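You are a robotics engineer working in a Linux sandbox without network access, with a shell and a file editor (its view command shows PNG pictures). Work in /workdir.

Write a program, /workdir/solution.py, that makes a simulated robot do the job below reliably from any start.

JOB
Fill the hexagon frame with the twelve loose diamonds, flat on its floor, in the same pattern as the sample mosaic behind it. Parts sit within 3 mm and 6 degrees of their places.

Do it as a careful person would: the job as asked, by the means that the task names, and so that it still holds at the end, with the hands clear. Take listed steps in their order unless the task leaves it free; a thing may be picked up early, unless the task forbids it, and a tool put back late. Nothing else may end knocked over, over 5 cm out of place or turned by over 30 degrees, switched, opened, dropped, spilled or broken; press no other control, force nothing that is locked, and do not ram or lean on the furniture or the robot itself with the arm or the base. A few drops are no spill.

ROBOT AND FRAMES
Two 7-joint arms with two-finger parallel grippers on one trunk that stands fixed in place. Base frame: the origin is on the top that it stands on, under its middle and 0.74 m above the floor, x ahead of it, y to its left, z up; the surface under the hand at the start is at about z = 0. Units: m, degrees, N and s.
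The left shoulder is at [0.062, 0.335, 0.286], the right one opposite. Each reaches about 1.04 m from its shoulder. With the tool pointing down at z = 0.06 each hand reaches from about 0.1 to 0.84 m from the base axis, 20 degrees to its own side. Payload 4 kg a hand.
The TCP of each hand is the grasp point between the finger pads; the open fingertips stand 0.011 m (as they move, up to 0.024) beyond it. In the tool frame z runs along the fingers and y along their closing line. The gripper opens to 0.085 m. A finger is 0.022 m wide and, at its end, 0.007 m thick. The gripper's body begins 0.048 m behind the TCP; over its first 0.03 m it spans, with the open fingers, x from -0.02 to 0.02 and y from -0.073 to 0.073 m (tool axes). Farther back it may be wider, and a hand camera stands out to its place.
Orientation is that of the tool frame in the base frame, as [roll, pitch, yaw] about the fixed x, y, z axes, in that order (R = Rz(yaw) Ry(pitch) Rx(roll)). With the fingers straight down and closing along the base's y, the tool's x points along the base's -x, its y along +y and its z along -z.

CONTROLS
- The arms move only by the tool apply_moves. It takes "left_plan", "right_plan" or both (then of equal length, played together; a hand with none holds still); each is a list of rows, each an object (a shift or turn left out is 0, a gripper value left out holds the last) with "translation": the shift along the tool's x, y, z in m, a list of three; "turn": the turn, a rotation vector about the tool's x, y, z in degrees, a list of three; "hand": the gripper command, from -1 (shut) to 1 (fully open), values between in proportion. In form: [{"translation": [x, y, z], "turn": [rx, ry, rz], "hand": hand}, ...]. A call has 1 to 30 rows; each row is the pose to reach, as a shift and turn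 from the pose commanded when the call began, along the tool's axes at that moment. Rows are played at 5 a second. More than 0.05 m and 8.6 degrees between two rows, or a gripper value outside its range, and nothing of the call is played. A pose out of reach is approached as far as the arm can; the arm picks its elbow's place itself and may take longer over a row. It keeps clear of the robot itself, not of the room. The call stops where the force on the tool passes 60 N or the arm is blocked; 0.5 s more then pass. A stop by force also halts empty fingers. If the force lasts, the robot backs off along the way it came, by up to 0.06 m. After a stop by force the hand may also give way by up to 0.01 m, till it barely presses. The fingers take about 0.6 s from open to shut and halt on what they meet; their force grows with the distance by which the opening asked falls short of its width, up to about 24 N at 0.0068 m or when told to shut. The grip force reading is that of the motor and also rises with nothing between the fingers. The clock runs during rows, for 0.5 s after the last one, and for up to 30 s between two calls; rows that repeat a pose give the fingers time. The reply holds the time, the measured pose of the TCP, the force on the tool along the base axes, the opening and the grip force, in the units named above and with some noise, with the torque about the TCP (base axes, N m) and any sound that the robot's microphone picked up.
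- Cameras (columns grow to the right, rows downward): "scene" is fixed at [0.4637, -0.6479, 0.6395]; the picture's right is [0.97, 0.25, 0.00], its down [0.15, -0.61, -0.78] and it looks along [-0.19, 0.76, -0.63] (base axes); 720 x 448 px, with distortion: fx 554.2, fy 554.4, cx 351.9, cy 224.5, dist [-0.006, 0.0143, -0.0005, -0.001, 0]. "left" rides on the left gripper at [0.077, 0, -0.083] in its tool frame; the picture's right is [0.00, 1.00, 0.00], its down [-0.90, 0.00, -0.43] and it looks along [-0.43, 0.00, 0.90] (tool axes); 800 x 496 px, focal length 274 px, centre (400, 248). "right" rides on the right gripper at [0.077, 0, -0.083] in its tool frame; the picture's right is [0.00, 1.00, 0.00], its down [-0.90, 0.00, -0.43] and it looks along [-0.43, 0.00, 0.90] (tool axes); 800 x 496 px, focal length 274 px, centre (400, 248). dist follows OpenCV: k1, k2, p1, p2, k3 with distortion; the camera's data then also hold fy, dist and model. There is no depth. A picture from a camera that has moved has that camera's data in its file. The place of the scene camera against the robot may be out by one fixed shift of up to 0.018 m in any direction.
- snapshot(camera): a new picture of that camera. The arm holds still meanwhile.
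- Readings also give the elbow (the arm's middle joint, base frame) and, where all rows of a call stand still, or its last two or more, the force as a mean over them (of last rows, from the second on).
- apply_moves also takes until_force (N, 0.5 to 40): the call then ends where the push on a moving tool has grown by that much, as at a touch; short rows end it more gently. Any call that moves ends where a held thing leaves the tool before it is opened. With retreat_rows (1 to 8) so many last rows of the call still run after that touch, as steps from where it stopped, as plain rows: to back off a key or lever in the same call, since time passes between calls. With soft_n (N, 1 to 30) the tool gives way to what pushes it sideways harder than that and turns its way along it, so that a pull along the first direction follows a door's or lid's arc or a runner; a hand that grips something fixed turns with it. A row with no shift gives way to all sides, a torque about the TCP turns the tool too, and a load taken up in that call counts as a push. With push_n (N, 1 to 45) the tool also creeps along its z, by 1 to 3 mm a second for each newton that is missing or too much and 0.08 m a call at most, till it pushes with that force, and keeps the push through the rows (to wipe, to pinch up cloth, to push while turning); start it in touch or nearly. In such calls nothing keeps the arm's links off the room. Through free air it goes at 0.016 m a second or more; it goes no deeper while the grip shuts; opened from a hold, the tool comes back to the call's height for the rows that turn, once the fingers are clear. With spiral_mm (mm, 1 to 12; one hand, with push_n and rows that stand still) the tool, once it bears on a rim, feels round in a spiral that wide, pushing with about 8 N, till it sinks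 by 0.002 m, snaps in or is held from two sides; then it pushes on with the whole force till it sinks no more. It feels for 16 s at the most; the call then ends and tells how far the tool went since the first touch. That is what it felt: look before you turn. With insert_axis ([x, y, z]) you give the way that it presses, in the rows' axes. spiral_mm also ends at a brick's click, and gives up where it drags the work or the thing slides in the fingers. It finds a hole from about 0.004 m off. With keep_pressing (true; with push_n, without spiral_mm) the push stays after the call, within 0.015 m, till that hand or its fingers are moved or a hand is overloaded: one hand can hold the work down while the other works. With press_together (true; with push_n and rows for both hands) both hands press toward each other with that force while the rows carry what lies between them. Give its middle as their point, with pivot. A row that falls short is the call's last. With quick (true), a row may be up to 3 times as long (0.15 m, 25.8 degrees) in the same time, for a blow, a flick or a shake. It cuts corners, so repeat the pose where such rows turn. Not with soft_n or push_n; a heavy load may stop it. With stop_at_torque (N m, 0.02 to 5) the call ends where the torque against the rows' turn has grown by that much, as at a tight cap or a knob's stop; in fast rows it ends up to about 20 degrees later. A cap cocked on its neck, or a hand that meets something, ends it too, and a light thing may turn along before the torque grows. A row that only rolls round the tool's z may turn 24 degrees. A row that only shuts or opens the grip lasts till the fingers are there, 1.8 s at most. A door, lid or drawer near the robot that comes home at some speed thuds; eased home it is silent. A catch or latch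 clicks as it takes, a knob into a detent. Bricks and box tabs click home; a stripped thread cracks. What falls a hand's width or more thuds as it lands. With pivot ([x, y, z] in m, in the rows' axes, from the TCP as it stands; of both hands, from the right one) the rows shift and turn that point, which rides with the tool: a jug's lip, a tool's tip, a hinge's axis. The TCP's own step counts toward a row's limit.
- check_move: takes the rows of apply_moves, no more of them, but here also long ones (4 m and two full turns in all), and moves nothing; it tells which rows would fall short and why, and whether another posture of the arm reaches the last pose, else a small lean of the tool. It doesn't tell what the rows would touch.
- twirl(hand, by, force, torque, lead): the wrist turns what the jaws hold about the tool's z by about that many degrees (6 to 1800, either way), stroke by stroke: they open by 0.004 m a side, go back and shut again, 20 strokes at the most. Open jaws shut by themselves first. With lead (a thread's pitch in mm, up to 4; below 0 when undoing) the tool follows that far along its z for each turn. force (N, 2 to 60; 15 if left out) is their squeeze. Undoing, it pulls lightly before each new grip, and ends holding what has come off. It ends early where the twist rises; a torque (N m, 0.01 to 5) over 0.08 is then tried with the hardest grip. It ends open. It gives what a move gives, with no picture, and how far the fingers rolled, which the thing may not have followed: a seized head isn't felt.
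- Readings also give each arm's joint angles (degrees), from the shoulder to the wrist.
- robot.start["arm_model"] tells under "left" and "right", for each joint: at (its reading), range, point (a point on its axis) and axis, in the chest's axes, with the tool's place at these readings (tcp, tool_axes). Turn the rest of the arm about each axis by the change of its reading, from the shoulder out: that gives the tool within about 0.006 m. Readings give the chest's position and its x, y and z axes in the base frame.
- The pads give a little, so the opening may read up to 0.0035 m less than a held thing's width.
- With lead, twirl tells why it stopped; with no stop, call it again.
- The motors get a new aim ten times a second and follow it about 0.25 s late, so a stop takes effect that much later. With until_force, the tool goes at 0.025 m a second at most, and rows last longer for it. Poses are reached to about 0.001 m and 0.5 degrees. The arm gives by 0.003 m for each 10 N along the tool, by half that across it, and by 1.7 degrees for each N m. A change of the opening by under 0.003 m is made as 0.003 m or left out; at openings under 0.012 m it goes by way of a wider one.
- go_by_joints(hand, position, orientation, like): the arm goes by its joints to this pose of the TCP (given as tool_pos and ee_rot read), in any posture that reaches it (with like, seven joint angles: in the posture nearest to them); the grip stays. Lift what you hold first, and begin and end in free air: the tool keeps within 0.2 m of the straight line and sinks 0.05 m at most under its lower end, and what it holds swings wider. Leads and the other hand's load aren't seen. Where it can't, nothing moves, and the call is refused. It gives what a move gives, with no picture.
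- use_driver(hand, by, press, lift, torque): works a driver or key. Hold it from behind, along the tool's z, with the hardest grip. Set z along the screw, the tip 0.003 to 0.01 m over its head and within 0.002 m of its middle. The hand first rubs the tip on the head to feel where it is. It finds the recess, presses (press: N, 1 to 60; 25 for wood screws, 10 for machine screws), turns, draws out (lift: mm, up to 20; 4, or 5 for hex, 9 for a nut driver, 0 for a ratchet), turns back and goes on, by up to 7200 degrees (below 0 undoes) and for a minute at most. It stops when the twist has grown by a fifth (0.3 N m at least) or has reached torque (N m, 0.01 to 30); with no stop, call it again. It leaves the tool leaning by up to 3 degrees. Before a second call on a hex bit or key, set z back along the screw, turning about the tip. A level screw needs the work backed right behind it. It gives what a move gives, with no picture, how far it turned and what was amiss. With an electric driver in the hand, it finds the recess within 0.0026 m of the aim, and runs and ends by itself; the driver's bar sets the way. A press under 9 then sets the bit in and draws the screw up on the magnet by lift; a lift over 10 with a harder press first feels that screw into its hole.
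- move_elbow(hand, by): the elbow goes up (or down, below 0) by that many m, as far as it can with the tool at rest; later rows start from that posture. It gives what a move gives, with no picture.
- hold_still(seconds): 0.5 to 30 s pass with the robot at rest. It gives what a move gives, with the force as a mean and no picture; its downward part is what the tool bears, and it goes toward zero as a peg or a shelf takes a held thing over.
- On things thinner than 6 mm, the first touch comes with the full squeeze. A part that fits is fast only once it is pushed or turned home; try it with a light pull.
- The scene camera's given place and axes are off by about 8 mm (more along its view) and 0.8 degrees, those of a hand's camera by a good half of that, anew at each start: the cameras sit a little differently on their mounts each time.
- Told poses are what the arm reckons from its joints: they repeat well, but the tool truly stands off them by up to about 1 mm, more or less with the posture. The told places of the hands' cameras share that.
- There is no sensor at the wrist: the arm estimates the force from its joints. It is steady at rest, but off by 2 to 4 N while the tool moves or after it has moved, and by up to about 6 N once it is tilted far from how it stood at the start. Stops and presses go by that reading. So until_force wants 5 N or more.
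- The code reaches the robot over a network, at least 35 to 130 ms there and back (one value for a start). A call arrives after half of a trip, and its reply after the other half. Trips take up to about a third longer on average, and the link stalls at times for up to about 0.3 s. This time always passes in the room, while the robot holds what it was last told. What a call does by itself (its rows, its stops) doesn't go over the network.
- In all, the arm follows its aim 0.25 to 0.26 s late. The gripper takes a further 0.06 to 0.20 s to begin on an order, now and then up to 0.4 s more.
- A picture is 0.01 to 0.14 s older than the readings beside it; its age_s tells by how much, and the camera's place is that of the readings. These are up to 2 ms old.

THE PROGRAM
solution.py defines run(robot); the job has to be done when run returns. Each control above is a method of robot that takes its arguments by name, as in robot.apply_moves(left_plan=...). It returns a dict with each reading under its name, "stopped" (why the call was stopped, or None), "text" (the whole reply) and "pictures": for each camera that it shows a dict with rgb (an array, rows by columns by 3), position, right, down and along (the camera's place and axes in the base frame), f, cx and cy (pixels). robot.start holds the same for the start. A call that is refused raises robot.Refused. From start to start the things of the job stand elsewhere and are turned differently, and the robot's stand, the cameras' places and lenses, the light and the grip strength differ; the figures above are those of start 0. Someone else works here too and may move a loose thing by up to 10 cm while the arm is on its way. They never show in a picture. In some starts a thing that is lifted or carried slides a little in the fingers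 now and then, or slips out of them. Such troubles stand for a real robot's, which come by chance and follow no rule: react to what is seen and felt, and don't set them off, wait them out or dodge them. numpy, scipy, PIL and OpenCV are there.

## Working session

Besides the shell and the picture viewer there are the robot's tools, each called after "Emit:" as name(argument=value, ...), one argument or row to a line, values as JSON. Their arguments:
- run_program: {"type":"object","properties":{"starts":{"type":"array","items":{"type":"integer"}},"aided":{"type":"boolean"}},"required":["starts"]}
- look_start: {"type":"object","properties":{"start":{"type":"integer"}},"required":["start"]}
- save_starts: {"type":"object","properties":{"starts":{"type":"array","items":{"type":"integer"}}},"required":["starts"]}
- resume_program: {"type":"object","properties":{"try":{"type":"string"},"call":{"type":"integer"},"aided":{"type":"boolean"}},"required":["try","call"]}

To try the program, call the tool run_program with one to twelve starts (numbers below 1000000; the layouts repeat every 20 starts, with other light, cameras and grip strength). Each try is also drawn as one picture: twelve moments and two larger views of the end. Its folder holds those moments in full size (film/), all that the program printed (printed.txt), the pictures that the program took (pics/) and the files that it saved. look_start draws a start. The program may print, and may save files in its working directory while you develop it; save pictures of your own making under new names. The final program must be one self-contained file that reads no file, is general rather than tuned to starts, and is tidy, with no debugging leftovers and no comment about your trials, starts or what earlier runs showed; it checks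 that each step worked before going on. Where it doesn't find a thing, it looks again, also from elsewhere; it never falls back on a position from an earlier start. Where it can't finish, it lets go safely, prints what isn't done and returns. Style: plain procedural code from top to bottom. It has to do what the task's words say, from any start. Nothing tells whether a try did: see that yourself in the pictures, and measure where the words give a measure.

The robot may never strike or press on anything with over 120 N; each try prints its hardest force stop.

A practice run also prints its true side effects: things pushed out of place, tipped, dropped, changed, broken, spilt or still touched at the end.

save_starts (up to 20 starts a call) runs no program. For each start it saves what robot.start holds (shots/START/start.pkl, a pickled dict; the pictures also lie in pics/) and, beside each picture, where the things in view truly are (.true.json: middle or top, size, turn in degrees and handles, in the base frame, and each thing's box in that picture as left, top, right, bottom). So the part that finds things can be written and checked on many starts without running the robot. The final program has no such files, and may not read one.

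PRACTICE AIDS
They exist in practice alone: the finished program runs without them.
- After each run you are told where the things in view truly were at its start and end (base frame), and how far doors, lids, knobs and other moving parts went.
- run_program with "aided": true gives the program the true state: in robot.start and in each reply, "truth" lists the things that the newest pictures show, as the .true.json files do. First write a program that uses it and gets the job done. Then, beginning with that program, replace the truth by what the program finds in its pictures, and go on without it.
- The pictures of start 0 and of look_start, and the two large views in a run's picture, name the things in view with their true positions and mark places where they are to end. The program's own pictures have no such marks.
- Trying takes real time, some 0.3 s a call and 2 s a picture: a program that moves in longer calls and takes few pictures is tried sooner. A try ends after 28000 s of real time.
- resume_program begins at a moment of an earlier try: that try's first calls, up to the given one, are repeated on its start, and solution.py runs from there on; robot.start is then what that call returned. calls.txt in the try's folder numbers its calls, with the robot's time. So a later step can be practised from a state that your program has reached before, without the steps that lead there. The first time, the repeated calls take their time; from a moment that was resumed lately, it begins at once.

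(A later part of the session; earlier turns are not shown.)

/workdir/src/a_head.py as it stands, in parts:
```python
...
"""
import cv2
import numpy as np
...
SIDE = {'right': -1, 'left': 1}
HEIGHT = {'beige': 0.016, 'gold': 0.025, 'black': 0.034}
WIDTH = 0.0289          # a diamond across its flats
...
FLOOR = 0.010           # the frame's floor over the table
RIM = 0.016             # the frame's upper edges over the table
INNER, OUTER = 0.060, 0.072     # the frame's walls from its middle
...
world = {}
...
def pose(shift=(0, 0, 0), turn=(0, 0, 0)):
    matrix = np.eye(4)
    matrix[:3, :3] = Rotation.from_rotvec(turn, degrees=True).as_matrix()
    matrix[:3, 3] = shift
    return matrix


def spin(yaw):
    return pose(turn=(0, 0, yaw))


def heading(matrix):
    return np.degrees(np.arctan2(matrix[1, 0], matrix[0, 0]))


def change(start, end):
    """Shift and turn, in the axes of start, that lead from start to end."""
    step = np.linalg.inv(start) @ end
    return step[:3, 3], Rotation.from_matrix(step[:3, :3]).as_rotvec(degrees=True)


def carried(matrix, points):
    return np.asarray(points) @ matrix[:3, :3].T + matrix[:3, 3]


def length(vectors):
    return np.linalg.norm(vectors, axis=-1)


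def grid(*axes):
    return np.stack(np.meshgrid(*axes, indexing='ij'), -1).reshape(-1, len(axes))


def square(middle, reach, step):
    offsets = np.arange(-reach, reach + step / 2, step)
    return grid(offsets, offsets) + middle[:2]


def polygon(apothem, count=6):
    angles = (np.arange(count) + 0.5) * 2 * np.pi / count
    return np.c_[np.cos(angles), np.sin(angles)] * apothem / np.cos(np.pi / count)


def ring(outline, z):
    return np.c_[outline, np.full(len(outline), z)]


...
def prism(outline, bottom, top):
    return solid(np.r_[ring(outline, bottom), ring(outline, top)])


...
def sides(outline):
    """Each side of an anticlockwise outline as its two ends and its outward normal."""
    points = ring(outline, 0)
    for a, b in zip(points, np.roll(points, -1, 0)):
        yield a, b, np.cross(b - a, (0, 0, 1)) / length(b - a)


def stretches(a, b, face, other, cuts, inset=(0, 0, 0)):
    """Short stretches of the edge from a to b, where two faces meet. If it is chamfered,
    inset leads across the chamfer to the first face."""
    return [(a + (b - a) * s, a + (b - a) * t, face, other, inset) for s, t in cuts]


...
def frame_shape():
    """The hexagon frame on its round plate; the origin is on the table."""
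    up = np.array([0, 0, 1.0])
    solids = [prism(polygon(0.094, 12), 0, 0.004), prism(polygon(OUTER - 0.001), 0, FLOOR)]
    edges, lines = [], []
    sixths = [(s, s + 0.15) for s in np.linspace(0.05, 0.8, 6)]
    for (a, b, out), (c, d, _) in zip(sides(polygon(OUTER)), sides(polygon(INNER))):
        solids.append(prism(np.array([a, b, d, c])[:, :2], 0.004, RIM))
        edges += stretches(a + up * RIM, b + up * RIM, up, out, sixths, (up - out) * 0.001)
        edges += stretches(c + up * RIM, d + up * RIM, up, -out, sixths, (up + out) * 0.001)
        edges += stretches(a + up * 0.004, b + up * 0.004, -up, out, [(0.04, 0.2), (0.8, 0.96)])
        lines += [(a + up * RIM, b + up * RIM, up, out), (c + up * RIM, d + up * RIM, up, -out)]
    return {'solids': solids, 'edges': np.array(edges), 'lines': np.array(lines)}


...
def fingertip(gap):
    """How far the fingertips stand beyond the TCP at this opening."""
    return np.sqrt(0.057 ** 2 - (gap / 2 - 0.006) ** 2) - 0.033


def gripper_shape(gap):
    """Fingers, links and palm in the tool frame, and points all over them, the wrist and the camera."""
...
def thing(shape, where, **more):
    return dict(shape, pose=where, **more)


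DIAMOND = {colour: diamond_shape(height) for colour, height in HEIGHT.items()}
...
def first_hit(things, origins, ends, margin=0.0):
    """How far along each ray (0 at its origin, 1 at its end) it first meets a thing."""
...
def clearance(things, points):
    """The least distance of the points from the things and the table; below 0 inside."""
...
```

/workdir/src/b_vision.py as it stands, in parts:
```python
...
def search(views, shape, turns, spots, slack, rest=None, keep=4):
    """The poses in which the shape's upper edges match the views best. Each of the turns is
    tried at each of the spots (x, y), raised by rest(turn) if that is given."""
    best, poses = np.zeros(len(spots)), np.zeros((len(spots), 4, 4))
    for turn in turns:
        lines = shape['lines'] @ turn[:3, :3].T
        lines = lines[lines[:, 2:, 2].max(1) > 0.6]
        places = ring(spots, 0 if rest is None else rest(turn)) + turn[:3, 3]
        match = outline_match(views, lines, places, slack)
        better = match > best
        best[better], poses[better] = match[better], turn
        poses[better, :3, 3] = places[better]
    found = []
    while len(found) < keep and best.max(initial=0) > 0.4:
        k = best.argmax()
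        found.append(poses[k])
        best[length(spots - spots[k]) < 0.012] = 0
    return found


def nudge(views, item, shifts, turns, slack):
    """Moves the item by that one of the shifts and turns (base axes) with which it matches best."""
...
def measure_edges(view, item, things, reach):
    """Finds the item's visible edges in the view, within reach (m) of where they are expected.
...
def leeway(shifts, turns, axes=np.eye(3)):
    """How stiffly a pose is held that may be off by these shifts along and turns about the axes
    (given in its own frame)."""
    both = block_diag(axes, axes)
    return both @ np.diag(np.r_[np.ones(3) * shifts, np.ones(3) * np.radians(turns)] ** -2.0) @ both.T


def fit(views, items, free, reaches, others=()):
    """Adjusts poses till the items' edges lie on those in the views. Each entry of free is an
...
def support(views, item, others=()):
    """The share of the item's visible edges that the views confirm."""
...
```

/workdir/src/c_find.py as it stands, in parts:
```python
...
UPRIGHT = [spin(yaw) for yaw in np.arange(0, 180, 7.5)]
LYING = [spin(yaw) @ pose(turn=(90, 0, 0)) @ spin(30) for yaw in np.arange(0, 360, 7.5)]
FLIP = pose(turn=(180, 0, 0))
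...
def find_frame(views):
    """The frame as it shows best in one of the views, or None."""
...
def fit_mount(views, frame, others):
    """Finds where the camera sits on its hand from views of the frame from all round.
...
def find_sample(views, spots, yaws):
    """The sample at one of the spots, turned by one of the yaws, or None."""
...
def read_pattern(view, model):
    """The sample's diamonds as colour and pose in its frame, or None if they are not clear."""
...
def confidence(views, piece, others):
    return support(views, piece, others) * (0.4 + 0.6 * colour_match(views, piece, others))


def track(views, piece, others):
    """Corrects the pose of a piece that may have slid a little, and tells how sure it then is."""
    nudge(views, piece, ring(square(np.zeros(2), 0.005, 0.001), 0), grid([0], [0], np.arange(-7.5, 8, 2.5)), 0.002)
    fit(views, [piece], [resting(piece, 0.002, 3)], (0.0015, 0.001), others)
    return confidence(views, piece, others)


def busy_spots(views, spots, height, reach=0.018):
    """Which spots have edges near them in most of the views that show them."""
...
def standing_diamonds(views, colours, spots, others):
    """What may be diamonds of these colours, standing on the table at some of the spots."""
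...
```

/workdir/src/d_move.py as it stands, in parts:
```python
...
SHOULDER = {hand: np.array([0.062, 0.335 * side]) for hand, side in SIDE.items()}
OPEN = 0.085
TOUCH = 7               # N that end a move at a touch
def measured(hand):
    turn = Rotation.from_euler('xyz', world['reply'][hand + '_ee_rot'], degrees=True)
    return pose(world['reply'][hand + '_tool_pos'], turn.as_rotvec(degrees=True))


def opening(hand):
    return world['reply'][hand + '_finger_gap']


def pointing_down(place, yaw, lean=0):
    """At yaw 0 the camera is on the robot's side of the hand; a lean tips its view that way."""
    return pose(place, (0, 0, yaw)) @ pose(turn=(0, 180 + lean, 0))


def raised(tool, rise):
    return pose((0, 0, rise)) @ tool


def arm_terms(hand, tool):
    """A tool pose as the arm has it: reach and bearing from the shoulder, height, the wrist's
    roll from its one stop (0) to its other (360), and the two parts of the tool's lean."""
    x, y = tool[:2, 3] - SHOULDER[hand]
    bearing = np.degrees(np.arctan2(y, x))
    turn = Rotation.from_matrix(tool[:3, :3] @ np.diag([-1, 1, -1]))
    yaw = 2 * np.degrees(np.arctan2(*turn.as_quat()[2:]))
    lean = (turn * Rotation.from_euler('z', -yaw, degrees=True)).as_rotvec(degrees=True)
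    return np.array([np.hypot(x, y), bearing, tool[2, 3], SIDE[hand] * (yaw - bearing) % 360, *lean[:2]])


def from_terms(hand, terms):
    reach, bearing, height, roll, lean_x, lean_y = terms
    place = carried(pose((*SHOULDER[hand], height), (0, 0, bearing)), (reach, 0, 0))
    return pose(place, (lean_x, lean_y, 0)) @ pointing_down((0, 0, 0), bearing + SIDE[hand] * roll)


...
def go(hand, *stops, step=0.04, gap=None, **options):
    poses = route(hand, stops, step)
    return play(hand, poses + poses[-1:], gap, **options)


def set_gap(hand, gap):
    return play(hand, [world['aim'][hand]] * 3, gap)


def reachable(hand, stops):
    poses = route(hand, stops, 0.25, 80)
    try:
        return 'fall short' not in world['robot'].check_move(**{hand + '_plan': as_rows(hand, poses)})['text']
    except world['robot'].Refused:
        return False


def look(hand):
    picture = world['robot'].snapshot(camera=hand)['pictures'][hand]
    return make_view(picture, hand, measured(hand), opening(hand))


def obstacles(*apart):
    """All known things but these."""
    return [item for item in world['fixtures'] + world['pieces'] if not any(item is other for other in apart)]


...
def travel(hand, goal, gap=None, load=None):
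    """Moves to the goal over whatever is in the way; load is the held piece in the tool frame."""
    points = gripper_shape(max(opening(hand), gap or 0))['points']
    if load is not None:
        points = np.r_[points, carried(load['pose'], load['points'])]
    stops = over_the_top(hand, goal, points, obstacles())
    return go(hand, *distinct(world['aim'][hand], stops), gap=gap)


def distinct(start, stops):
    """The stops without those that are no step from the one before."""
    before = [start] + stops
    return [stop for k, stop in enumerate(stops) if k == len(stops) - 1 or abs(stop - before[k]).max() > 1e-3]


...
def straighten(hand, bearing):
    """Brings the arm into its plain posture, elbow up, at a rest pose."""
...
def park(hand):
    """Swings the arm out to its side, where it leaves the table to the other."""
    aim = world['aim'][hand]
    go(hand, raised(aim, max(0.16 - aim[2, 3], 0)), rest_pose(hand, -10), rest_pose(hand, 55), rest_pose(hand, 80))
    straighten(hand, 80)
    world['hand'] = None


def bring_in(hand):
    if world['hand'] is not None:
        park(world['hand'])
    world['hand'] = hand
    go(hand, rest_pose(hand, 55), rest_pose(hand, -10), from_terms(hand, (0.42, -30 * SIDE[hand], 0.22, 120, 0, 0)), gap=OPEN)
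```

```bash
cd /workdir; python3 - <<'E'
s=open('src/b_vision.py').read()
s=s.replace("""        lines = lines[lines[:, 2:, 2].max(1) > 0.6]
""","""        upward = lines[:, 2:, 2].max(1)
        lines = lines[upward > min(0.6, upward.max() - 0.01)]
""")
open('src/b_vision.py','w').write(s)
s=open('src/a_head.py').read()
s=s.replace("""        edges += stretches(a + up * RIM,""","""        cleat = np.array([a + (b - a) * share + out * depth for share in (0.27, 0.73) for depth in (0.001, 0.013)])
        solids.append(prism(cleat[:, :2], 0.004, 0.011))
        edges += stretches(a + up * RIM,""")
s=s.replace("The hexagon frame on its round plate;","The hexagon frame between the cleats of its round plate;")
open('src/a_head.py','w').write(s)
s=open('src/d_move.py').read()
s=s.replace("""    return pose(world['reply'][hand + '_tool_pos'], turn.as_rotvec(degrees=True))""","""    return world['bias'][hand] @ pose(world['reply'][hand + '_tool_pos'], turn.as_rotvec(degrees=True))""")
s=s.replace('''def arm_terms''','''def backed(tool, way):
    return tool @ pose((0, 0, -way))


def arm_terms''')
s=s.replace("""    return go(hand, *distinct(world['aim'][hand], stops), gap=gap)""","""    return go(hand, *distinct(world['aim'][hand], stops), step=0.04 if load is None else 0.025, gap=gap)""")
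open('src/d_move.py','w').write(s)
E
cat >> src/c_find.py <<'E'
def height_map(middle, things):
    """A function that gives the height of the things at points (x, y) near the middle."""
    spots = square(middle, 0.26, 0.002)
    drop = first_hit(things, ring(spots, 0.2), ring(spots, 0), -0.0015)
    heights = np.where(drop < 1, 0.2 * (1 - np.minimum(drop, 1)) + 0.0015, 0).reshape(261, 261)
    return lambda points: heights[tuple(np.rint((points - spots[0]) / 0.002).astype(int).clip(0, 260).T)].T


def fallen_diamonds(views, colours, middle, others, turns):
    """What may be diamonds of these colours near the middle, turned in one of these ways and
    resting on the table or on other things."""
    spots = square(middle, 0.2, 0.004)
    spots = spots[length(spots - middle[:2]) < 0.2]
    ground = height_map(middle, others)
    level = ground(spots)
    spots = spots[(level < 0.06) & busy_spots(views, spots, level + 0.025)]
    trials = []
    for colour in colours:
        def rest(turn):
            points = carried(turn, DIAMOND[colour]['points'])
            points = points[points[:, 2] < 0.005]
            return (ground(spots[:, None] + points[:, :2]) - points[:, 2]).max(1)

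        for where in search(views, DIAMOND[colour], turns, spots, 0.0045, rest, keep=8):
            flat, tilted = (thing(DIAMOND[colour], where, colour=colour) for _ in range(2))
            flat['share'] = track(views, flat, others)
            for shift, turn, slack in ((0.003, 7, 0.004), (0.0015, 3.5, 0.003), (0.0008, 2, 0.002)):
                steps = grid(*[(-1, 0, 1)] * 3)
                nudge(views, tilted, grid(*[range(-2, 3)] * 3) * shift, steps * turn, slack)
            fit(views, [tilted], [(tilted, tilted['pose'], leeway(0.003, 6))], (0.002, 0.0015, 0.001), others)
            tilted['share'] = confidence(views, tilted, others) - 0.06
            trials += [flat, tilted]
    return trials


E
cat > src/e_stock.py <<'E'
# ---------------------------------------------------------------- keeping track of the diamonds

SURE = 0.45             # the confidence at which a diamond counts as seen
SYMMETRIES = [np.eye(4), spin(180), FLIP, spin(180) @ FLIP]
TILTED = [spin(yaw) @ pose(turn=np.array([np.cos(way), np.sin(way), 0]) * tilt) @ lie
          for lie, yaws in ((np.eye(4), range(0, 180, 15)), (LYING[0], range(0, 360, 15)))
          for yaw in yaws for tilt, count in ((14, 6), (28, 12), (42, 16)) for way in np.arange(count) * 2 * np.pi / count]


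def frame_middle():
    return world['frame']['pose'][:3, 3]


def sits_at(piece, slot):
    errors = [change(slot['pose'] @ symmetry, piece['pose']) for symmetry in SYMMETRIES]
    return piece['colour'] == slot['colour'] and any(length(shift) < 0.0025 and length(turn) < 5 for shift, turn in errors)


def seated(piece):
    return any(sits_at(piece, slot) for slot in world['slots'])


def open_slots():
    """The lowest diamonds come first: the fingers need room beside each that they set in."""
    slots = [slot for slot in world['slots'] if not any(sits_at(piece, slot) for piece in world['pieces'])]
    return sorted(slots, key=lambda slot: HEIGHT[slot['colour']])


def over_frame(piece):
    return length(piece['pose'][:2, 3] - frame_middle()[:2]) < OUTER + 0.025


def standing(piece):
    return abs(piece['pose'][2, 2]) > 0.9995 and abs(piece['pose'][2, 3] - HEIGHT[piece['colour']] / 2) < 0.001


def missing_colours():
    count = lambda items, colour: sum(item['colour'] == colour for item in items)
    return [colour for colour in HEIGHT if count(world['pieces'], colour) < count(world['slots'], colour)]


def forget(piece):
    world['pieces'] = [other for other in world['pieces'] if other is not piece]


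def admit(trials, least):
    """Takes the surest trials for the diamonds that are missing."""
    for piece in sorted(trials, key=lambda trial: -trial['share']):
        if (piece['share'] > least and piece['colour'] in missing_colours()
                and clearance(obstacles(), carried(piece['pose'], piece['points'])) > -0.003):
            world['pieces'].append(piece)


def shows(views, piece):
    """Whether enough of the piece is in plain view to judge it."""
    marks = [measure_edges(view, piece, obstacles(), 0.001) for view in views]
    return sum((found['scale'] > 0.9e3).sum() for found in marks if found is not None) >= 9


def register(view, hiding=()):
    """Corrects the view's pose by the frame, if that shows in it."""
    fit([view], [world['frame']], [(view, view['told'], leeway((0.0007, 0.0007, 0.0004), 0.12))],
        (0.002, 0.001, 0.001), [*world['pieces'], *hiding])


def look_down(hand, place, height, roll=None):
    """A view with the camera nearly over the place, or None if the arm can't get there."""
    terms = arm_terms(hand, pointing_down((*place[:2], height), 0))
    terms[3] = np.clip(arm_terms(hand, world['aim'][hand])[3], 50, 310) if roll is None else roll
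    goal = from_terms(hand, terms) @ pose((-0.045, 0, 0))
    if not reachable(hand, [goal]) or not travel(hand, goal, OPEN):
        return None
    return look(hand)


def look_round(hand, place):
    """Views of a place from several sides."""
    rolls = sorted((60, 135, 210, 285), reverse=bool(arm_terms(hand, world['aim'][hand])[3] > 170))
    views = []
    for roll in rolls:
        for inward in (0, 0.06, 0.12):
            way = frame_middle()[:2] - place[:2]
            middle = place[:2] + way * min(inward / (length(way) + 1e-6), 1)
            goal = from_terms(hand, [*arm_terms(hand, pointing_down((*middle, 0.13), 0))[:3], roll, 0, 0])
            goal = raised(goal, 0.06 * (clearance(obstacles(), carried(goal, gripper_shape(OPEN)['points'])) < 0.02))
            if reachable(hand, [goal]) and travel(hand, goal, OPEN):
                views.append(look(hand))
                register(views[-1])
                break
    return views


def take_stock(hand, place):
    """Looks round a place, checks the diamonds that were there and seeks those that are missing."""
    views = look_round(hand, place)
    if not views:
        return
    doubted = [piece for piece in world['pieces'] if length(piece['pose'][:2, 3] - place[:2]) < 0.15
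               and shows(views, piece) and track(views, piece, obstacles(piece)) < SURE + 0.1]
    for piece in doubted:
        forget(piece)
    trials = []
    for turns in ([], UPRIGHT + LYING, TILTED):
        if missing_colours() and len(turns):
            trials += fallen_diamonds(views, missing_colours(), place, obstacles(), turns)
        trials += recall(views, doubted)
        admit(trials, SURE + 0.15)
    admit(trials, SURE)
    admit(recall(views, doubted), SURE - 0.1)


def recall(views, pieces):
    """Trials for missing diamonds where these were, and in the open slots."""
    trials = [thing(DIAMOND[old['colour']], old['pose'], colour=old['colour'])
              for old in pieces + open_slots() if old['colour'] in missing_colours()]
    for trial in trials:
        trial['share'] = track(views, trial, obstacles())
    return trials


def survey(hand, shift=0.0):
    """Views of the whole table top."""
    views = []
    for x, y, lean in ((0.42, 0.2, 0), (0.42, -0.02, 0), (0.42, -0.24, 0), (0.29, -0.2, 20), (0.29, -0.02, 20), (0.33, 0.16, 25)):
        goal = pointing_down((x + shift, y * SIDE[hand], 0.23 - shift), 35 * SIDE[hand] * (y > 0.1), lean)
        if reachable(hand, [goal]) and go(hand, goal, gap=OPEN):
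            views.append(look(hand))
    return views


def seek_diamonds(views):
    spots = grid(np.arange(0.0, 0.66, 0.004), np.arange(-0.45, 0.5, 0.004))
    admit(standing_diamonds(views, missing_colours(), spots, obstacles()), SURE - 0.05)


def seek_missing(hand):
    """Searches the whole table for the diamonds that are missing, from afar and then from near."""
    for shift in (0.02, 0.05):
        if missing_colours():
            seek_diamonds(survey(hand, shift))
    for offset in ((0, 0), (0, 0.22), (-0.13, 0.1), (-0.13, -0.1), (0, -0.22), (0.13, -0.14), (0.13, 0.14)):
        if missing_colours():
            take_stock(hand, frame_middle() + (*offset, 0))


def calibrate(hand, views=()):
    """Finds the camera's true place on the hand, and how this arm reckons the frame's place."""
    for turn in (0, 20):
        views = list(views)
        for roll, height in ((150, 0.17), (60, 0.17), (60, 0.085), (150, 0.085), (240, 0.085), (240, 0.17)):
            terms = arm_terms(hand, pointing_down((*frame_middle()[:2], height), 0))
            if go(hand, from_terms(hand, [*terms[:3], roll + turn, 0, 0]), gap=OPEN):
                views.append(look(hand))
        frame = fit_mount(views, world['frame'], world['pieces']) if views else None
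        if frame is not None:
            if not world['calibrated']:
                world['frame']['pose'] = frame['pose']
            world['bias'][hand] = world['frame']['pose'] @ np.linalg.inv(frame['pose'])
            world['aim'][hand] = world['bias'][hand] @ world['aim'][hand]
            world['calibrated'].append(hand)
            return views
    return None


def use(hand):
    """Makes this the working hand."""
    if world['hand'] != hand:
        bring_in(hand)
    return hand in world['calibrated'] or calibrate(hand) is not None


def study_sample(hand, views):
    """Finds the sample, looks at it from the front and notes the slots that its pattern gives."""
    x, y = frame_middle()[:2]
    model = find_sample(views, grid(np.arange(x + 0.08, x + 0.42, 0.005), np.arange(y - 0.35, y + 0.35, 0.005)),
                        range(-60, 61, 4))
    for back, height in ((0.05, 0.2), (0.07, 0.22), (0.09, 0.19)) if model else ():
        place, yaw = model['pose'][:3, 3], heading(model['pose'])
        goal = pointing_down((*place[:2], height), yaw) @ pose((back, 0, 0))
        if not 20 < arm_terms(hand, goal)[3] < 340:
            goal = from_terms(hand, [*arm_terms(hand, goal)[:3], 25, 0, 0])
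        if not go(hand, raised(world['aim'][hand], max(height - world['aim'][hand][2, 3], 0)), goal):
            continue
        view = look(hand)
        model = find_sample([view], square(place, 0.03, 0.003), yaw + np.arange(-12, 13, 3)) or model
        pattern = read_pattern(view, model)
        if pattern:
            world['fixtures'].append({'solids': [model['bulk']], 'pose': model['pose']})
            world['slots'] = [{'colour': colour, 'pose': world['frame']['pose'] @ where} for colour, where in pattern]
            return True
    return False


E
cat > src/f_handle.py <<'E'
# ---------------------------------------------------------------- handling a diamond

BITE = 0.0065           # how far the fingertips reach down a diamond
CARRY = 0.052           # the height of its underside on the way
LET_GO = 0.006          # how much the fingers open to let go


def grasps(piece):
    """The ways to grip a piece: the tool's pose in the piece's frame, and the width gripped."""
    height = HEIGHT[piece['colour']]
    for yaw in (60, 120, 240, 300):
        for end in ((0, 0, 1), (0, 0, -1)):
            wall = spin(yaw)[:3, 0]
            for face, across, depth, width in ((np.array(end), wall, height, WIDTH), (wall, np.array(end), WIDTH, height)):
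                grasp = pose(face * (depth / 2 - BITE + fingertip(width)))
                grasp[:3, :3] = np.c_[np.cross(across, -face), across, -face]
                if (piece['pose'] @ grasp)[2, 2] < -0.5:
                    yield grasp, width


def room(tool, gap, others):
    """How far the gripper keeps from the other things at this pose and just before it."""
    points = gripper_shape(gap)['points']
    return clearance(others, np.concatenate([carried(backed(tool, way), points) for way in (0, 0.015, 0.04)]))


def widest_opening(tool, width, others):
    for spare, least in ((0.018, 0.002), (0.012, 0.0012), (0.007, 0.0008)):
        if room(tool, width + spare, others) > least:
            return width + spare
    return None


def free_spots(piece):
    """Bare places on the table near the frame, the nearest to the piece first."""
    spots = square(frame_middle(), 0.24, 0.02)
    away = length(spots - frame_middle()[:2])
    spots = spots[(away > 0.14) & (away < 0.24) & (spots[:, 0] > 0.18)]
    others = obstacles(piece)
    spots = [spot for spot in spots if clearance(others, ring(polygon(0.045, 12) + spot, 0.011)) > 0.01
             and first_hit(others, ring([spot], 0.3), ring([spot], 0.001))[0] > 1]
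    return sorted(spots, key=lambda spot: length(spot - piece['pose'][:2, 3]))


def table_poses(piece, grasp, width):
    """Poses in which the gripped piece may be let go so that it then stands on the table. One that
    is gripped by its top and bottom is set on an edge, past the point where it tips upright."""
    tipping = np.degrees(np.arctan2(width, WIDTH)) + 8
    tilts = (0,) if width == WIDTH else (tipping, -tipping)
    for spot in free_spots(piece)[:40:4]:
        for yaw in range(0, 360, 30):
            for tilt in tilts:
                where = pointing_down((*spot, 0), yaw) @ pose(turn=(tilt, 0, 0)) @ np.linalg.inv(grasp)
                yield raised(where, 0.0003 - carried(where, piece['points'])[:, 2].min())


def effort(hand, start, end):
    """What speaks against a move: a long roll, a wrist near its stop, a lean to or from the
    shoulder, a camera far out over the table."""
    before, after = arm_terms(hand, start), arm_terms(hand, end)
    outward = spin(after[1])[:3, 0] @ end[:3, 2]
    camera_out = length(carried(end, (0.08, 0, -0.08))[:2] - frame_middle()[:2])
    return (abs(after[3] - before[3]) / 200 + max(abs(after[3] - 165) - 110, 0) / 15 + length(after[4:]) / 20
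            + 3 * abs(outward) + 3 * length((end - start)[:2, 3]) + 20 * max(camera_out - 0.33, 0))


def destinations(hand, piece, grasp, width, slot):
    """Where the piece may go in this grasp, in the slot or else on the table; the easiest first."""
    poses = table_poses(piece, grasp, width) if slot is None else [slot['pose'] @ symmetry for symmetry in SYMMETRIES]
    poses = [(effort(hand, piece['pose'] @ grasp, where @ grasp), where) for where in poses if (where @ grasp)[2, 2] < -0.3]
    others = obstacles(piece)
    for cost, where in sorted(poses, key=lambda entry: entry[0]):
        if room(where @ grasp, width + LET_GO, others) > 0.0008:
            yield cost, where


def plans(hand, piece, slot):
    """The ways in which this hand might move the piece, the easiest first."""
    found = []
    for grasp, width in grasps(piece):
        tool = piece['pose'] @ grasp
        wide = widest_opening(tool, width, obstacles(piece))
        for cost, where in islice(destinations(hand, piece, grasp, width, slot), 3) if wide else ():
            cost += effort(hand, world['aim'][hand], tool) + 100 * (width + 0.018 - wide)
            found.append({'cost': cost, 'grasp': grasp, 'width': width, 'wide': wide, 'where': where})
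    return sorted(found, key=lambda plan: plan['cost'])


def feasible(hand, piece, plan):
    start, end = piece['pose'] @ plan['grasp'], plan['where'] @ plan['grasp']
    return reachable(hand, [backed(start, 0.06), start, raised(start, CARRY), raised(end, CARRY), end, backed(end, 0.04)])


def holding(hand, width):
    return abs(opening(hand) - width) < 0.002


def withdraw(hand, gap=None):
    """Opens to the gap, if one is given, and backs the fingers out."""
    if gap is not None:
        set_gap(hand, gap)
    clear = backed(world['aim'][hand], 0.03)
    go(hand, clear, raised(clear, 0.03), step=0.015)


def pick(hand, piece, plan):
    """Grips the piece. Gives it as a thing in the tool frame, or None if that did not work."""
    grasp, others = plan['grasp'], obstacles(piece)
    if not travel(hand, backed(piece['pose'] @ grasp, 0.06), plan['wide']):
        return None
    for _ in range(4):
        view = look(hand)
        if track([view], piece, others) < SURE:
            break
        goal = piece['pose'] @ grasp
        shift, turn = change(view['pose'], goal)
        if (abs(shift) < (0.0025, 0.0015, 0.001)).all() and length(turn) < 4:
            set_gap(hand, 0)
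            if holding(hand, plan['width']):
                inside = np.linalg.inv(grasp)
                inside[[0, 2], 3] = (np.linalg.inv(measured(hand)) @ piece['pose'])[[0, 2], 3]
                return thing(piece, inside)
            set_gap(hand, plan['wide'])
            break
        if not go(hand, backed(goal, 0.02)) or not go(hand, goal, step=0.004, until_force=TOUCH):
            break
    withdraw(hand)
    return None


def check_load(view, load):
    """Updates where the held piece sits in the fingers. False if it is not to be seen there."""
    view = dict(view, gripper={'solids': []})
    view.pop('distances', None)
    axes, before = view['pose'][:3, :3], view['pose'] @ load['pose']
    stiff, free = thing(load, before), thing(load, before)
    own = load['pose'][:3, :3].T
    fit([view], [stiff], [(stiff, before, leeway((0.001, 0.0003, 0.0002), (0.1, 0.2, 0.2), own))], (0.0015, 0.001))
    steps = np.arange(-0.012, 0.0121, 0.001)
    nudge([view], free, grid(steps, [0], steps) @ axes.T, grid([0], range(-30, 31, 3), [0]) @ axes.T, 0.002)
    fit([view], [free], [(free, free['pose'], leeway((0.003, 0.0005, 0.003), (0.3, 5, 0.5), own))], (0.0015, 0.001, 0.001))
    shift, turn = change(stiff['pose'], free['pose'])
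    slid = (length(shift) > 0.0025 or length(turn) > 2) and support([view], free) > support([view], stiff) + 0.03
    held = free if slid else stiff
    load['pose'] = np.linalg.inv(view['pose']) @ held['pose']
    return support([view], held) > SURE


def insert(hand, load, plan):
    """Sets the held piece into its slot, down to the floor. False if it is still held or was lost."""
    where, width = plan['where'], plan['width']
    tops = [carried(piece['pose'], piece['points'])[:, 2].max() for piece in world['pieces']
            if length((piece['pose'] - where)[:2, 3]) < 0.045]
    for aside in ((0, 0), (0, 0), (0.001, 0), (-0.001, 0), (0, 0.001), (0, -0.001)):
        if not travel(hand, raised(where @ np.linalg.inv(load['pose']), CARRY - FLOOR), load=load):
            return False
        view = look(hand)
        if not holding(hand, width) or not check_load(view, load):
            return False
        register(view, [thing(load, view['pose'] @ load['pose'])])
        goal = where @ pose((*aside, 0)) @ np.linalg.inv(load['pose'])
        if room(goal, width + LET_GO, obstacles()) < 0.0003 or goal[2, 2] > -0.98:
            return False
        goal = view['told'] @ np.linalg.inv(view['pose']) @ goal
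        if not go(hand, raised(goal, max([RIM, *tops]) + 0.004 - FLOOR), step=0.015):
            return False
        go(hand, raised(goal, -0.002), step=0.002, until_force=TOUCH)
        if not holding(hand, width):
            return False
        if measured(hand)[2, 3] - goal[2, 3] < 0.003:
            return True
    return False


def set_down(hand, load, plan, places):
    """Lowers the held piece to the table at the first of the places that the hand can reach.
    Gives the pose in which it will stand, or None if it was lost."""
    for where in places:
        for _ in range(2):
            goal = where @ np.linalg.inv(load['pose'])
            if not reachable(hand, [raised(goal, CARRY), goal]) or not travel(hand, raised(goal, CARRY), load=load):
                break
            check_load(look(hand), load)
            goal = where @ np.linalg.inv(load['pose'])
            if holding(hand, plan['width']) and go(hand, raised(goal, 0.012), step=0.015):
                go(hand, goal, step=0.002, until_force=TOUCH)
                return where
        if not holding(hand, plan['width']):
            return None
    go(hand, raised(world['aim'][hand], -0.2), step=0.004, until_force=TOUCH)
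    return None


def move_piece(hand, piece, plan, slot):
    """Takes the piece to the slot, or to the table without one. Then looks at what came of it."""
    load = pick(hand, piece, plan)
    if load is None:
        take_stock(hand, piece['pose'][:3, 3])
        return False
    forget(piece)
    done = slot is not None and insert(hand, load, plan)
    if not done and holding(hand, plan['width']):
        here = thing(load, measured(hand) @ load['pose'])
        places = [where for _, where in islice(destinations(hand, here, plan['grasp'], plan['width'], None), 8)]
        done = set_down(hand, load, plan, places if slot else [plan['where'], *places]) is not None and slot is None
    place = (measured(hand) @ load['pose'])[:3, 3]
    withdraw(hand, plan['width'] + LET_GO)
    if done and slot is not None:
        piece['pose'] = plan['where']
        world['pieces'].append(piece)
        if frame_in_order(hand):
            return True
    take_stock(hand, place)
    return False


def frame_in_order(hand):
    """Looks whether the diamonds in the frame sit in their slots."""
    view = look_down(hand, frame_middle(), 0.11)
    if view is None:
        return False
    register(view)
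    trials = [(piece, thing(piece, piece['pose'])) for piece in world['pieces'] if seated(piece) and shows([view], piece)]
    return all([track([view], trial, obstacles(piece)) > SURE and seated(trial) for piece, trial in trials])


E
cat > src/g_main.py <<'E'
# ---------------------------------------------------------------- the job

def strain(hand, piece):
    """How ill the piece lies for this hand, with the bother of changing hands."""
    reach = length(piece['pose'][:2, 3] - SHOULDER[hand])
    return 40 * max(0.26 - reach, 0) + 15 * max(reach - 0.68, 0) + (hand != world['hand']) + 2 * (not standing(piece))


def shift_one(pieces, slot):
    """Moves the handiest of the pieces to the slot; without a slot, or if it has fallen over, it is
    stood on the table. None if none can be moved, else whether it is now in the slot."""
    choices = sorted(((hand, piece) for hand in SIDE for piece in pieces), key=lambda choice: strain(*choice))
    for hand, piece in choices:
        target = slot if standing(piece) else None
        if not plans(hand, piece, target) or not use(hand):
            continue
        for plan in plans(hand, piece, target)[:10]:
            if feasible(hand, piece, plan):
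                return move_piece(hand, piece, plan, target)
    return None


def in_the_way(place, height):
    """The seated diamonds next to a place that stand higher than the fingertips must go there."""
    near = [piece for piece in world['pieces'] if seated(piece) and length(piece['pose'][:2, 3] - place[:2]) < 0.055
            and FLOOR + HEIGHT[piece['colour']] > height - BITE - 0.001]
    return sorted(near, key=lambda piece: length(piece['pose'][:2, 3] - place[:2]) - HEIGHT[piece['colour']] * 5)


def next_step():
    """Does what is due next. None if nothing can be done, else whether it added to the mosaic."""
    loose = [piece for piece in world['pieces'] if not seated(piece)]
    astray = sorted((piece for piece in loose if over_frame(piece)), key=lambda piece: -piece['pose'][2, 3])
    steps = [([piece], None) for piece in astray]
    for piece in astray:
        top = carried(piece['pose'], piece['points'])[:, 2].max()
        steps += [([other], None) for other in in_the_way(piece['pose'][:3, 3], top)]
    for slot in open_slots():
        fitting = [piece for piece in loose if piece['colour'] == slot['colour'] and not over_frame(piece)]
        if fitting and not any(clearance([piece], carried(slot['pose'], fitting[0]['points'])) < 0 for piece in astray):
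            steps.append((fitting, slot))
            steps += [([other], None) for other in in_the_way(slot['pose'][:3, 3], FLOOR + HEIGHT[slot['colour']])]
    for pieces, slot in steps:
        result = shift_one(pieces, slot)
        if result is not None:
            return result
    return None


def prepare():
    """Brings the arms into order and finds the frame, the pattern and the diamonds.
    Gives what could not be done, if anything."""
    for hand in ('left', 'right'):
        aim = world['aim'][hand]
        go(hand, raised(aim, max(0.33 - aim[2, 3], 0)), gap=OPEN)
        straighten(hand, 0 if hand == 'left' else -25)
        if hand == 'left':
            park(hand)
    hand = world['hand'] = 'right'
    views = []
    for shift in (0, 0.03, -0.03):
        views += survey(hand, shift)
        if 'frame' not in world:
            frame = find_frame(views)
            if frame is None:
                continue
            world['frame'] = frame
            world['fixtures'].append(frame)
        if hand not in world['calibrated']:
            views = calibrate(hand, views) or views
        if hand in world['calibrated'] and study_sample(hand, views):
            seek_diamonds(views)
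            return None
    return 'the sample could not be read' if world['calibrated'] else 'the frame could not be made out'


def fill_frame():
    """Works till the mosaic is whole and a look from all round confirms it, or nothing more helps."""
    setbacks, searches, confirmed = 0, 0, False
    while setbacks < 30:
        if missing_colours() and searches < 3 and not any(over_frame(p) and not seated(p) for p in world['pieces']):
            seek_missing(world['hand'])
            searches += bool(missing_colours())
        result = next_step()
        if result is None:
            if confirmed:
                break
            take_stock(world['hand'], frame_middle())
        confirmed = result is None
        setbacks += not result


def run(robot):
    world.clear()
    world.update(robot=robot, reply=robot.start, hand=None, mount={}, calibrated=[], fixtures=[], pieces=[], slots=[],
                 bias={hand: np.eye(4) for hand in SIDE})
    world['aim'] = {hand: measured(hand) for hand in SIDE}
    trouble = prepare()
    if trouble is None:
        fill_frame()
        if open_slots():
            trouble = 'these diamonds are not in place: ' + ', '.join(slot['colour'] for slot in open_slots())
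    aim = world['aim'][world['hand']]
    go(world['hand'], raised(aim, max(0.22 - aim[2, 3], 0)), gap=OPEN)
    print('The mosaic is complete.' if trouble is None else f'Not done: {trouble}.')
E
sed -i 's/^import cv2$/from itertools import islice\n\nimport cv2/' src/a_head.py
cat > dev/debug.py <<'E'


# ================= development hooks (not in the final file)
import pickle as _pk, time as _tm, traceback as _tb
np.set_printoptions(precision=2, suppress=True, linewidth=200)
_LOG = []; _OUT = []; _T0 = _tm.process_time()
def _say(*a): _OUT.append(f"[{world['reply']['time_s']:.0f}s #{len(_LOG)}] " + ' '.join(str(x) for x in a))
def _d(p):
    T = p['pose']; return f"{p['colour']}({T[0,3]*1e3:.1f},{T[1,3]*1e3:.1f},{T[2,3]*1e3:.1f} y{heading(T):.0f} t{np.degrees(np.arccos(min(1,abs(T[2,2])))):.0f})"
def _wrap(name, after=None, before=None):
    f = globals()[name]
    def g(*a, **k):
        b = before(*a, **k) if before else None
        r = f(*a, **k)
        if after: after(r, b, *a, **k)
        return r
    globals()[name] = g
def _lite(): return [(p['colour'], p['pose'].copy()) for p in world['pieces']]
def _view(v, b, picture, hand, tool, gap):
    import inspect
    pic = {k: x for k, x in picture.items() if k != 'rgb'}; pic['png'] = cv2.imencode('.png', picture['rgb'])[1]
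    names = [f.function for f in inspect.stack(0) if f.function not in ('g', '_view', 'look')]
    v['n'] = len(_LOG)
    _LOG.append(dict(tag=names[0], hand=hand, pic=pic, tool=(tool[:3, 3], tool[:3, :3]), gap=gap, truth=None, t=world['reply']['time_s'], pieces=_lite()))
_wrap('make_view', _view)
def _play(r, b, hand, poses, gap=None, **o):
    R = world['reply']
    if not r and not (o and 'push' in str(R['stopped']) and len(poses) > 3 and 0):
        _say('  short', hand, poses[-1][:3, 3] * 1e3, 'at', measured(hand)[:3, 3] * 1e3, str(R['stopped'])[:70], R[hand + '_wrist_force'], R[hand + '_finger_gap'], np.round(R[hand + '_joint angles']).astype(int))
_wrap('play', _play)
_wrap('reachable', lambda r, b, hand, stops: r or _say('  unreachable', hand, [arm_terms(hand, s)[[0, 1, 2, 3]].round(2).tolist() for s in stops[1:2] + stops[-1:]]))
_wrap('calibrate', lambda r, b, hand, *a: _say('calib', hand, r is not None, *[x * k for x, k in zip(change(world['mount'][hand]['told'], world['mount'][hand]['pose']), (1e3, 1))], 'frame', frame_middle() * 1e3, round(heading(world['frame']['pose']), 2), 'bias', world['bias'][hand][:2, :] @ np.r_[frame_middle(), 1] * 1e3 - frame_middle()[:2] * 1e3))
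_wrap('study_sample', lambda r, b, *a: _say('sample', r, ''.join(s['colour'][1] for s in world['slots'])))
_wrap('admit', lambda r, b, trials, least: trials and _say('  admit', least, [f"{_d(p)}{p['share']:.2f}" for p in world['pieces'][b:]], 'next', [f"{_d(p)}{p['share']:.2f}" for p in sorted(trials, key=lambda t: -t['share']) if not any(p is q for q in world['pieces'])][:2]), lambda *a: len(world['pieces']))
_wrap('take_stock', lambda r, b, hand, place: _say('stock', place * 1e3, 'missing', missing_colours(), 'open', len(open_slots()), 'cpu', round(_tm.process_time() - b)), lambda *a: _tm.process_time())
_TR = []
_wrap('track', lambda r, b, views, piece, others: _TR.append(f"{piece['colour'][:2]}{r:.2f}/{length((piece['pose'] - b)[:3, 3]) * 1e3:.1f}"), lambda v, p, o: p['pose'].copy())
_wrap('pick', lambda r, b, hand, piece, plan: _say('pick', hand, _d(piece), 'ok' if r else 'FAILED', _TR, 'gap', opening(hand), plan['wide'], 'roll', round(arm_terms(hand, piece['pose'] @ plan['grasp'])[3]), round(arm_terms(hand, plan['where'] @ plan['grasp'])[3])), lambda *a: _TR.clear())
def _load(r, b, view, load):
    w = Rotation.from_matrix(load['pose'][:3, :3] @ b[:3, :3].T).as_rotvec(degrees=True); s = (load['pose'] - b)[:3, 3] * 1e3
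    _say('  load', r, s, w, 'SLID' if length(s) > 2.4 or length(w) > 1.9 else '')
_wrap('check_load', _load, lambda v, l: l['pose'].copy())
_wrap('register', lambda r, b, view, hiding=(): hiding and _say('  reg', (view['pose'] - view['told'])[:3, 3] * 1e3))
_wrap('insert', lambda r, b, hand, load, plan: _say('insert', 'ok' if r else 'FAILED', (measured(hand) @ load['pose'] - plan['where'])[:3, 3] * 1e3, world['reply'][hand + '_wrist_force']))
_wrap('set_down', lambda r, b, hand, *a: _say('set_down', r is not None, measured(hand)[:3, 3] * 1e3, arm_terms(hand, measured(hand)), np.round(world['reply'][hand + '_joint angles'])))
_wrap('frame_in_order', lambda r, b, hand: _say('  order', r, ' '.join(_TR)), lambda *a: _TR.clear())
_wrap('bring_in', lambda r, b, hand: _say('bring_in', hand))
_wrap('seek_missing', None, lambda hand: _say('SEEK', missing_colours()))
_run = run
def run(robot):
    try: (globals().get('_test') or _run)(robot)
    except Exception: _OUT.append(_tb.format_exc()); print(_OUT[-1][-700:])
    open('trace.txt', 'w').write('\n'.join(_OUT))
    _pk.dump(_LOG, open('log.pkl', 'wb'))
    _pk.dump({k: world.get(k) for k in ('mount', 'bias', 'slots', 'fixtures', 'frame', 'calibrated', 'pieces')}, open('world.pkl', 'wb'))
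    t = '\n'.join(_OUT)
    print('cpu', round(_tm.process_time() - _T0), 'pics', len(_LOG), {k: t.count(k) for k in ('FAILED', 'SLID', 'left the tool', 'stock', 'SEEK', 'bring_in', 'order False', 'unreachable')})
E
cat > build.sh <<'E'
#!/bin/bash
# build.sh [final | extra-test-file]
cd /workdir; cat src/[a-x]_*.py > solution.py
if [ "$1" != final ]; then cat dev/debug.py >> solution.py; [ -n "$1" ] && cat "$1" >> solution.py; fi
python3 -c "import ast;ast.parse(open('solution.py').read())" && wc -l solution.py
E
chmod +x build.sh; ./build.sh; python3 -c "
import time;t=time.time();import solution;print(time.time()-t,len(solution.TILTED),len(solution.gripper_shape(.05)['points']),len(solution.DIAMOND['gold']['points']))
t=time.time();solution.gripper_shape(.05);print(time.time()-t)"; python3 -m pyflakes solution.py 2>/dev/null | head
```

```text
1367 solution.py
0.5038690567016602 1224 1355 139
0.0017058849334716797
```

Emit:
run_program(
  starts=[20],
)

```text
start 20: the program ran to its end; ended at 501 s after 319 calls; force stops 0; side effects: none; picture: runs/007_start20/film.png
truly, at the start (base frame, m): beige diamond middle [0.117, 0.172, 0.008], turned -91.0 degrees; beige diamond middle [0.288, -0.21, 0.008], turned -61.0 degrees; beige diamond middle [0.352, 0.324, 0.008], turned -89.0 degrees; beige diamond middle [0.265, 0.336, 0.008], turned -70.0 degrees; gold diamond middle [0.263, -0.099, 0.013], turned 85.0 degrees; gold diamond middle [0.363, -0.089, 0.013], turned -114.0 degrees; gold diamond middle [0.351, 0.247, 0.013], turned -103.0 degrees; gold diamond middle [0.368, -0.222, 0.013], turned -110.0 degrees; black diamond middle [0.431, 0.268, 0.017], turned -109.0 degrees; black diamond middle [0.178, -0.228, 0.017], turned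 -86.0 degrees; black diamond middle [0.123, -0.056, 0.017], turned -120.0 degrees; black diamond middle [0.286, 0.185, 0.017], turned -103.0 degrees; sample mosaic middle [0.503, -0.001, 0.068], turned -102.0 degrees; hexagon frame middle [0.285, 0.048, 0.011], turned -90.0 degrees; teal t-shirt middle [0.328, 0.662, 0.032], its own corners (two of the hem, then the upper outer ends) [[0.302, 0.634, 0.002], [0.313, 0.693, 0.001], [0.298, 0.752, 0.001], [0.372, 0.617, 0.001]], the middle of its top edge [0.343, 0.685, 0.061], 19% lying open
truly, at the end (base frame, m): beige diamond middle [0.271, 0.075, 0.018], turned -60.0 degrees; beige diamond middle [0.3, 0.023, 0.018], turned -60.0 degrees; beige diamond middle [0.33, 0.075, 0.018], turned -60.0 degrees; beige diamond middle [0.241, 0.022, 0.018], turned -60.0 degrees; gold diamond middle [0.285, -0.003, 0.023], turned -180.0 degrees; gold diamond middle [0.316, 0.049, 0.023], turned -180.0 degrees; gold diamond middle [0.255, 0.049, 0.023], turned -180.0 degrees; gold diamond middle [0.285, 0.1, 0.023], turned 0.0 degrees; black diamond middle [0.3, 0.075, 0.027], turned -120.0 degrees; black diamond middle [0.24, 0.074, 0.027], turned -120.0 degrees; black diamond middle [0.33, 0.024, 0.027], turned -120.0 degrees; black diamond middle [0.27, 0.024, 0.027], turned -120.0 degrees; hexagon frame middle [0.285, 0.048, 0.011], turned -90.0 degrees; sample mosaic middle [0.503, -0.001, 0.068], turned -102.0 degrees; stamp holder middle [0.275, -0.572, 0.041], turned -90.0 degrees
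The mosaic is complete.
cpu 80 pics 88 {'FAILED': 1, 'SLID': 0, 'left the tool': 0, 'stock': 4, 'SEEK': 0, 'bring_in': 1, 'order False': 1, 'unreachable': 0}
```

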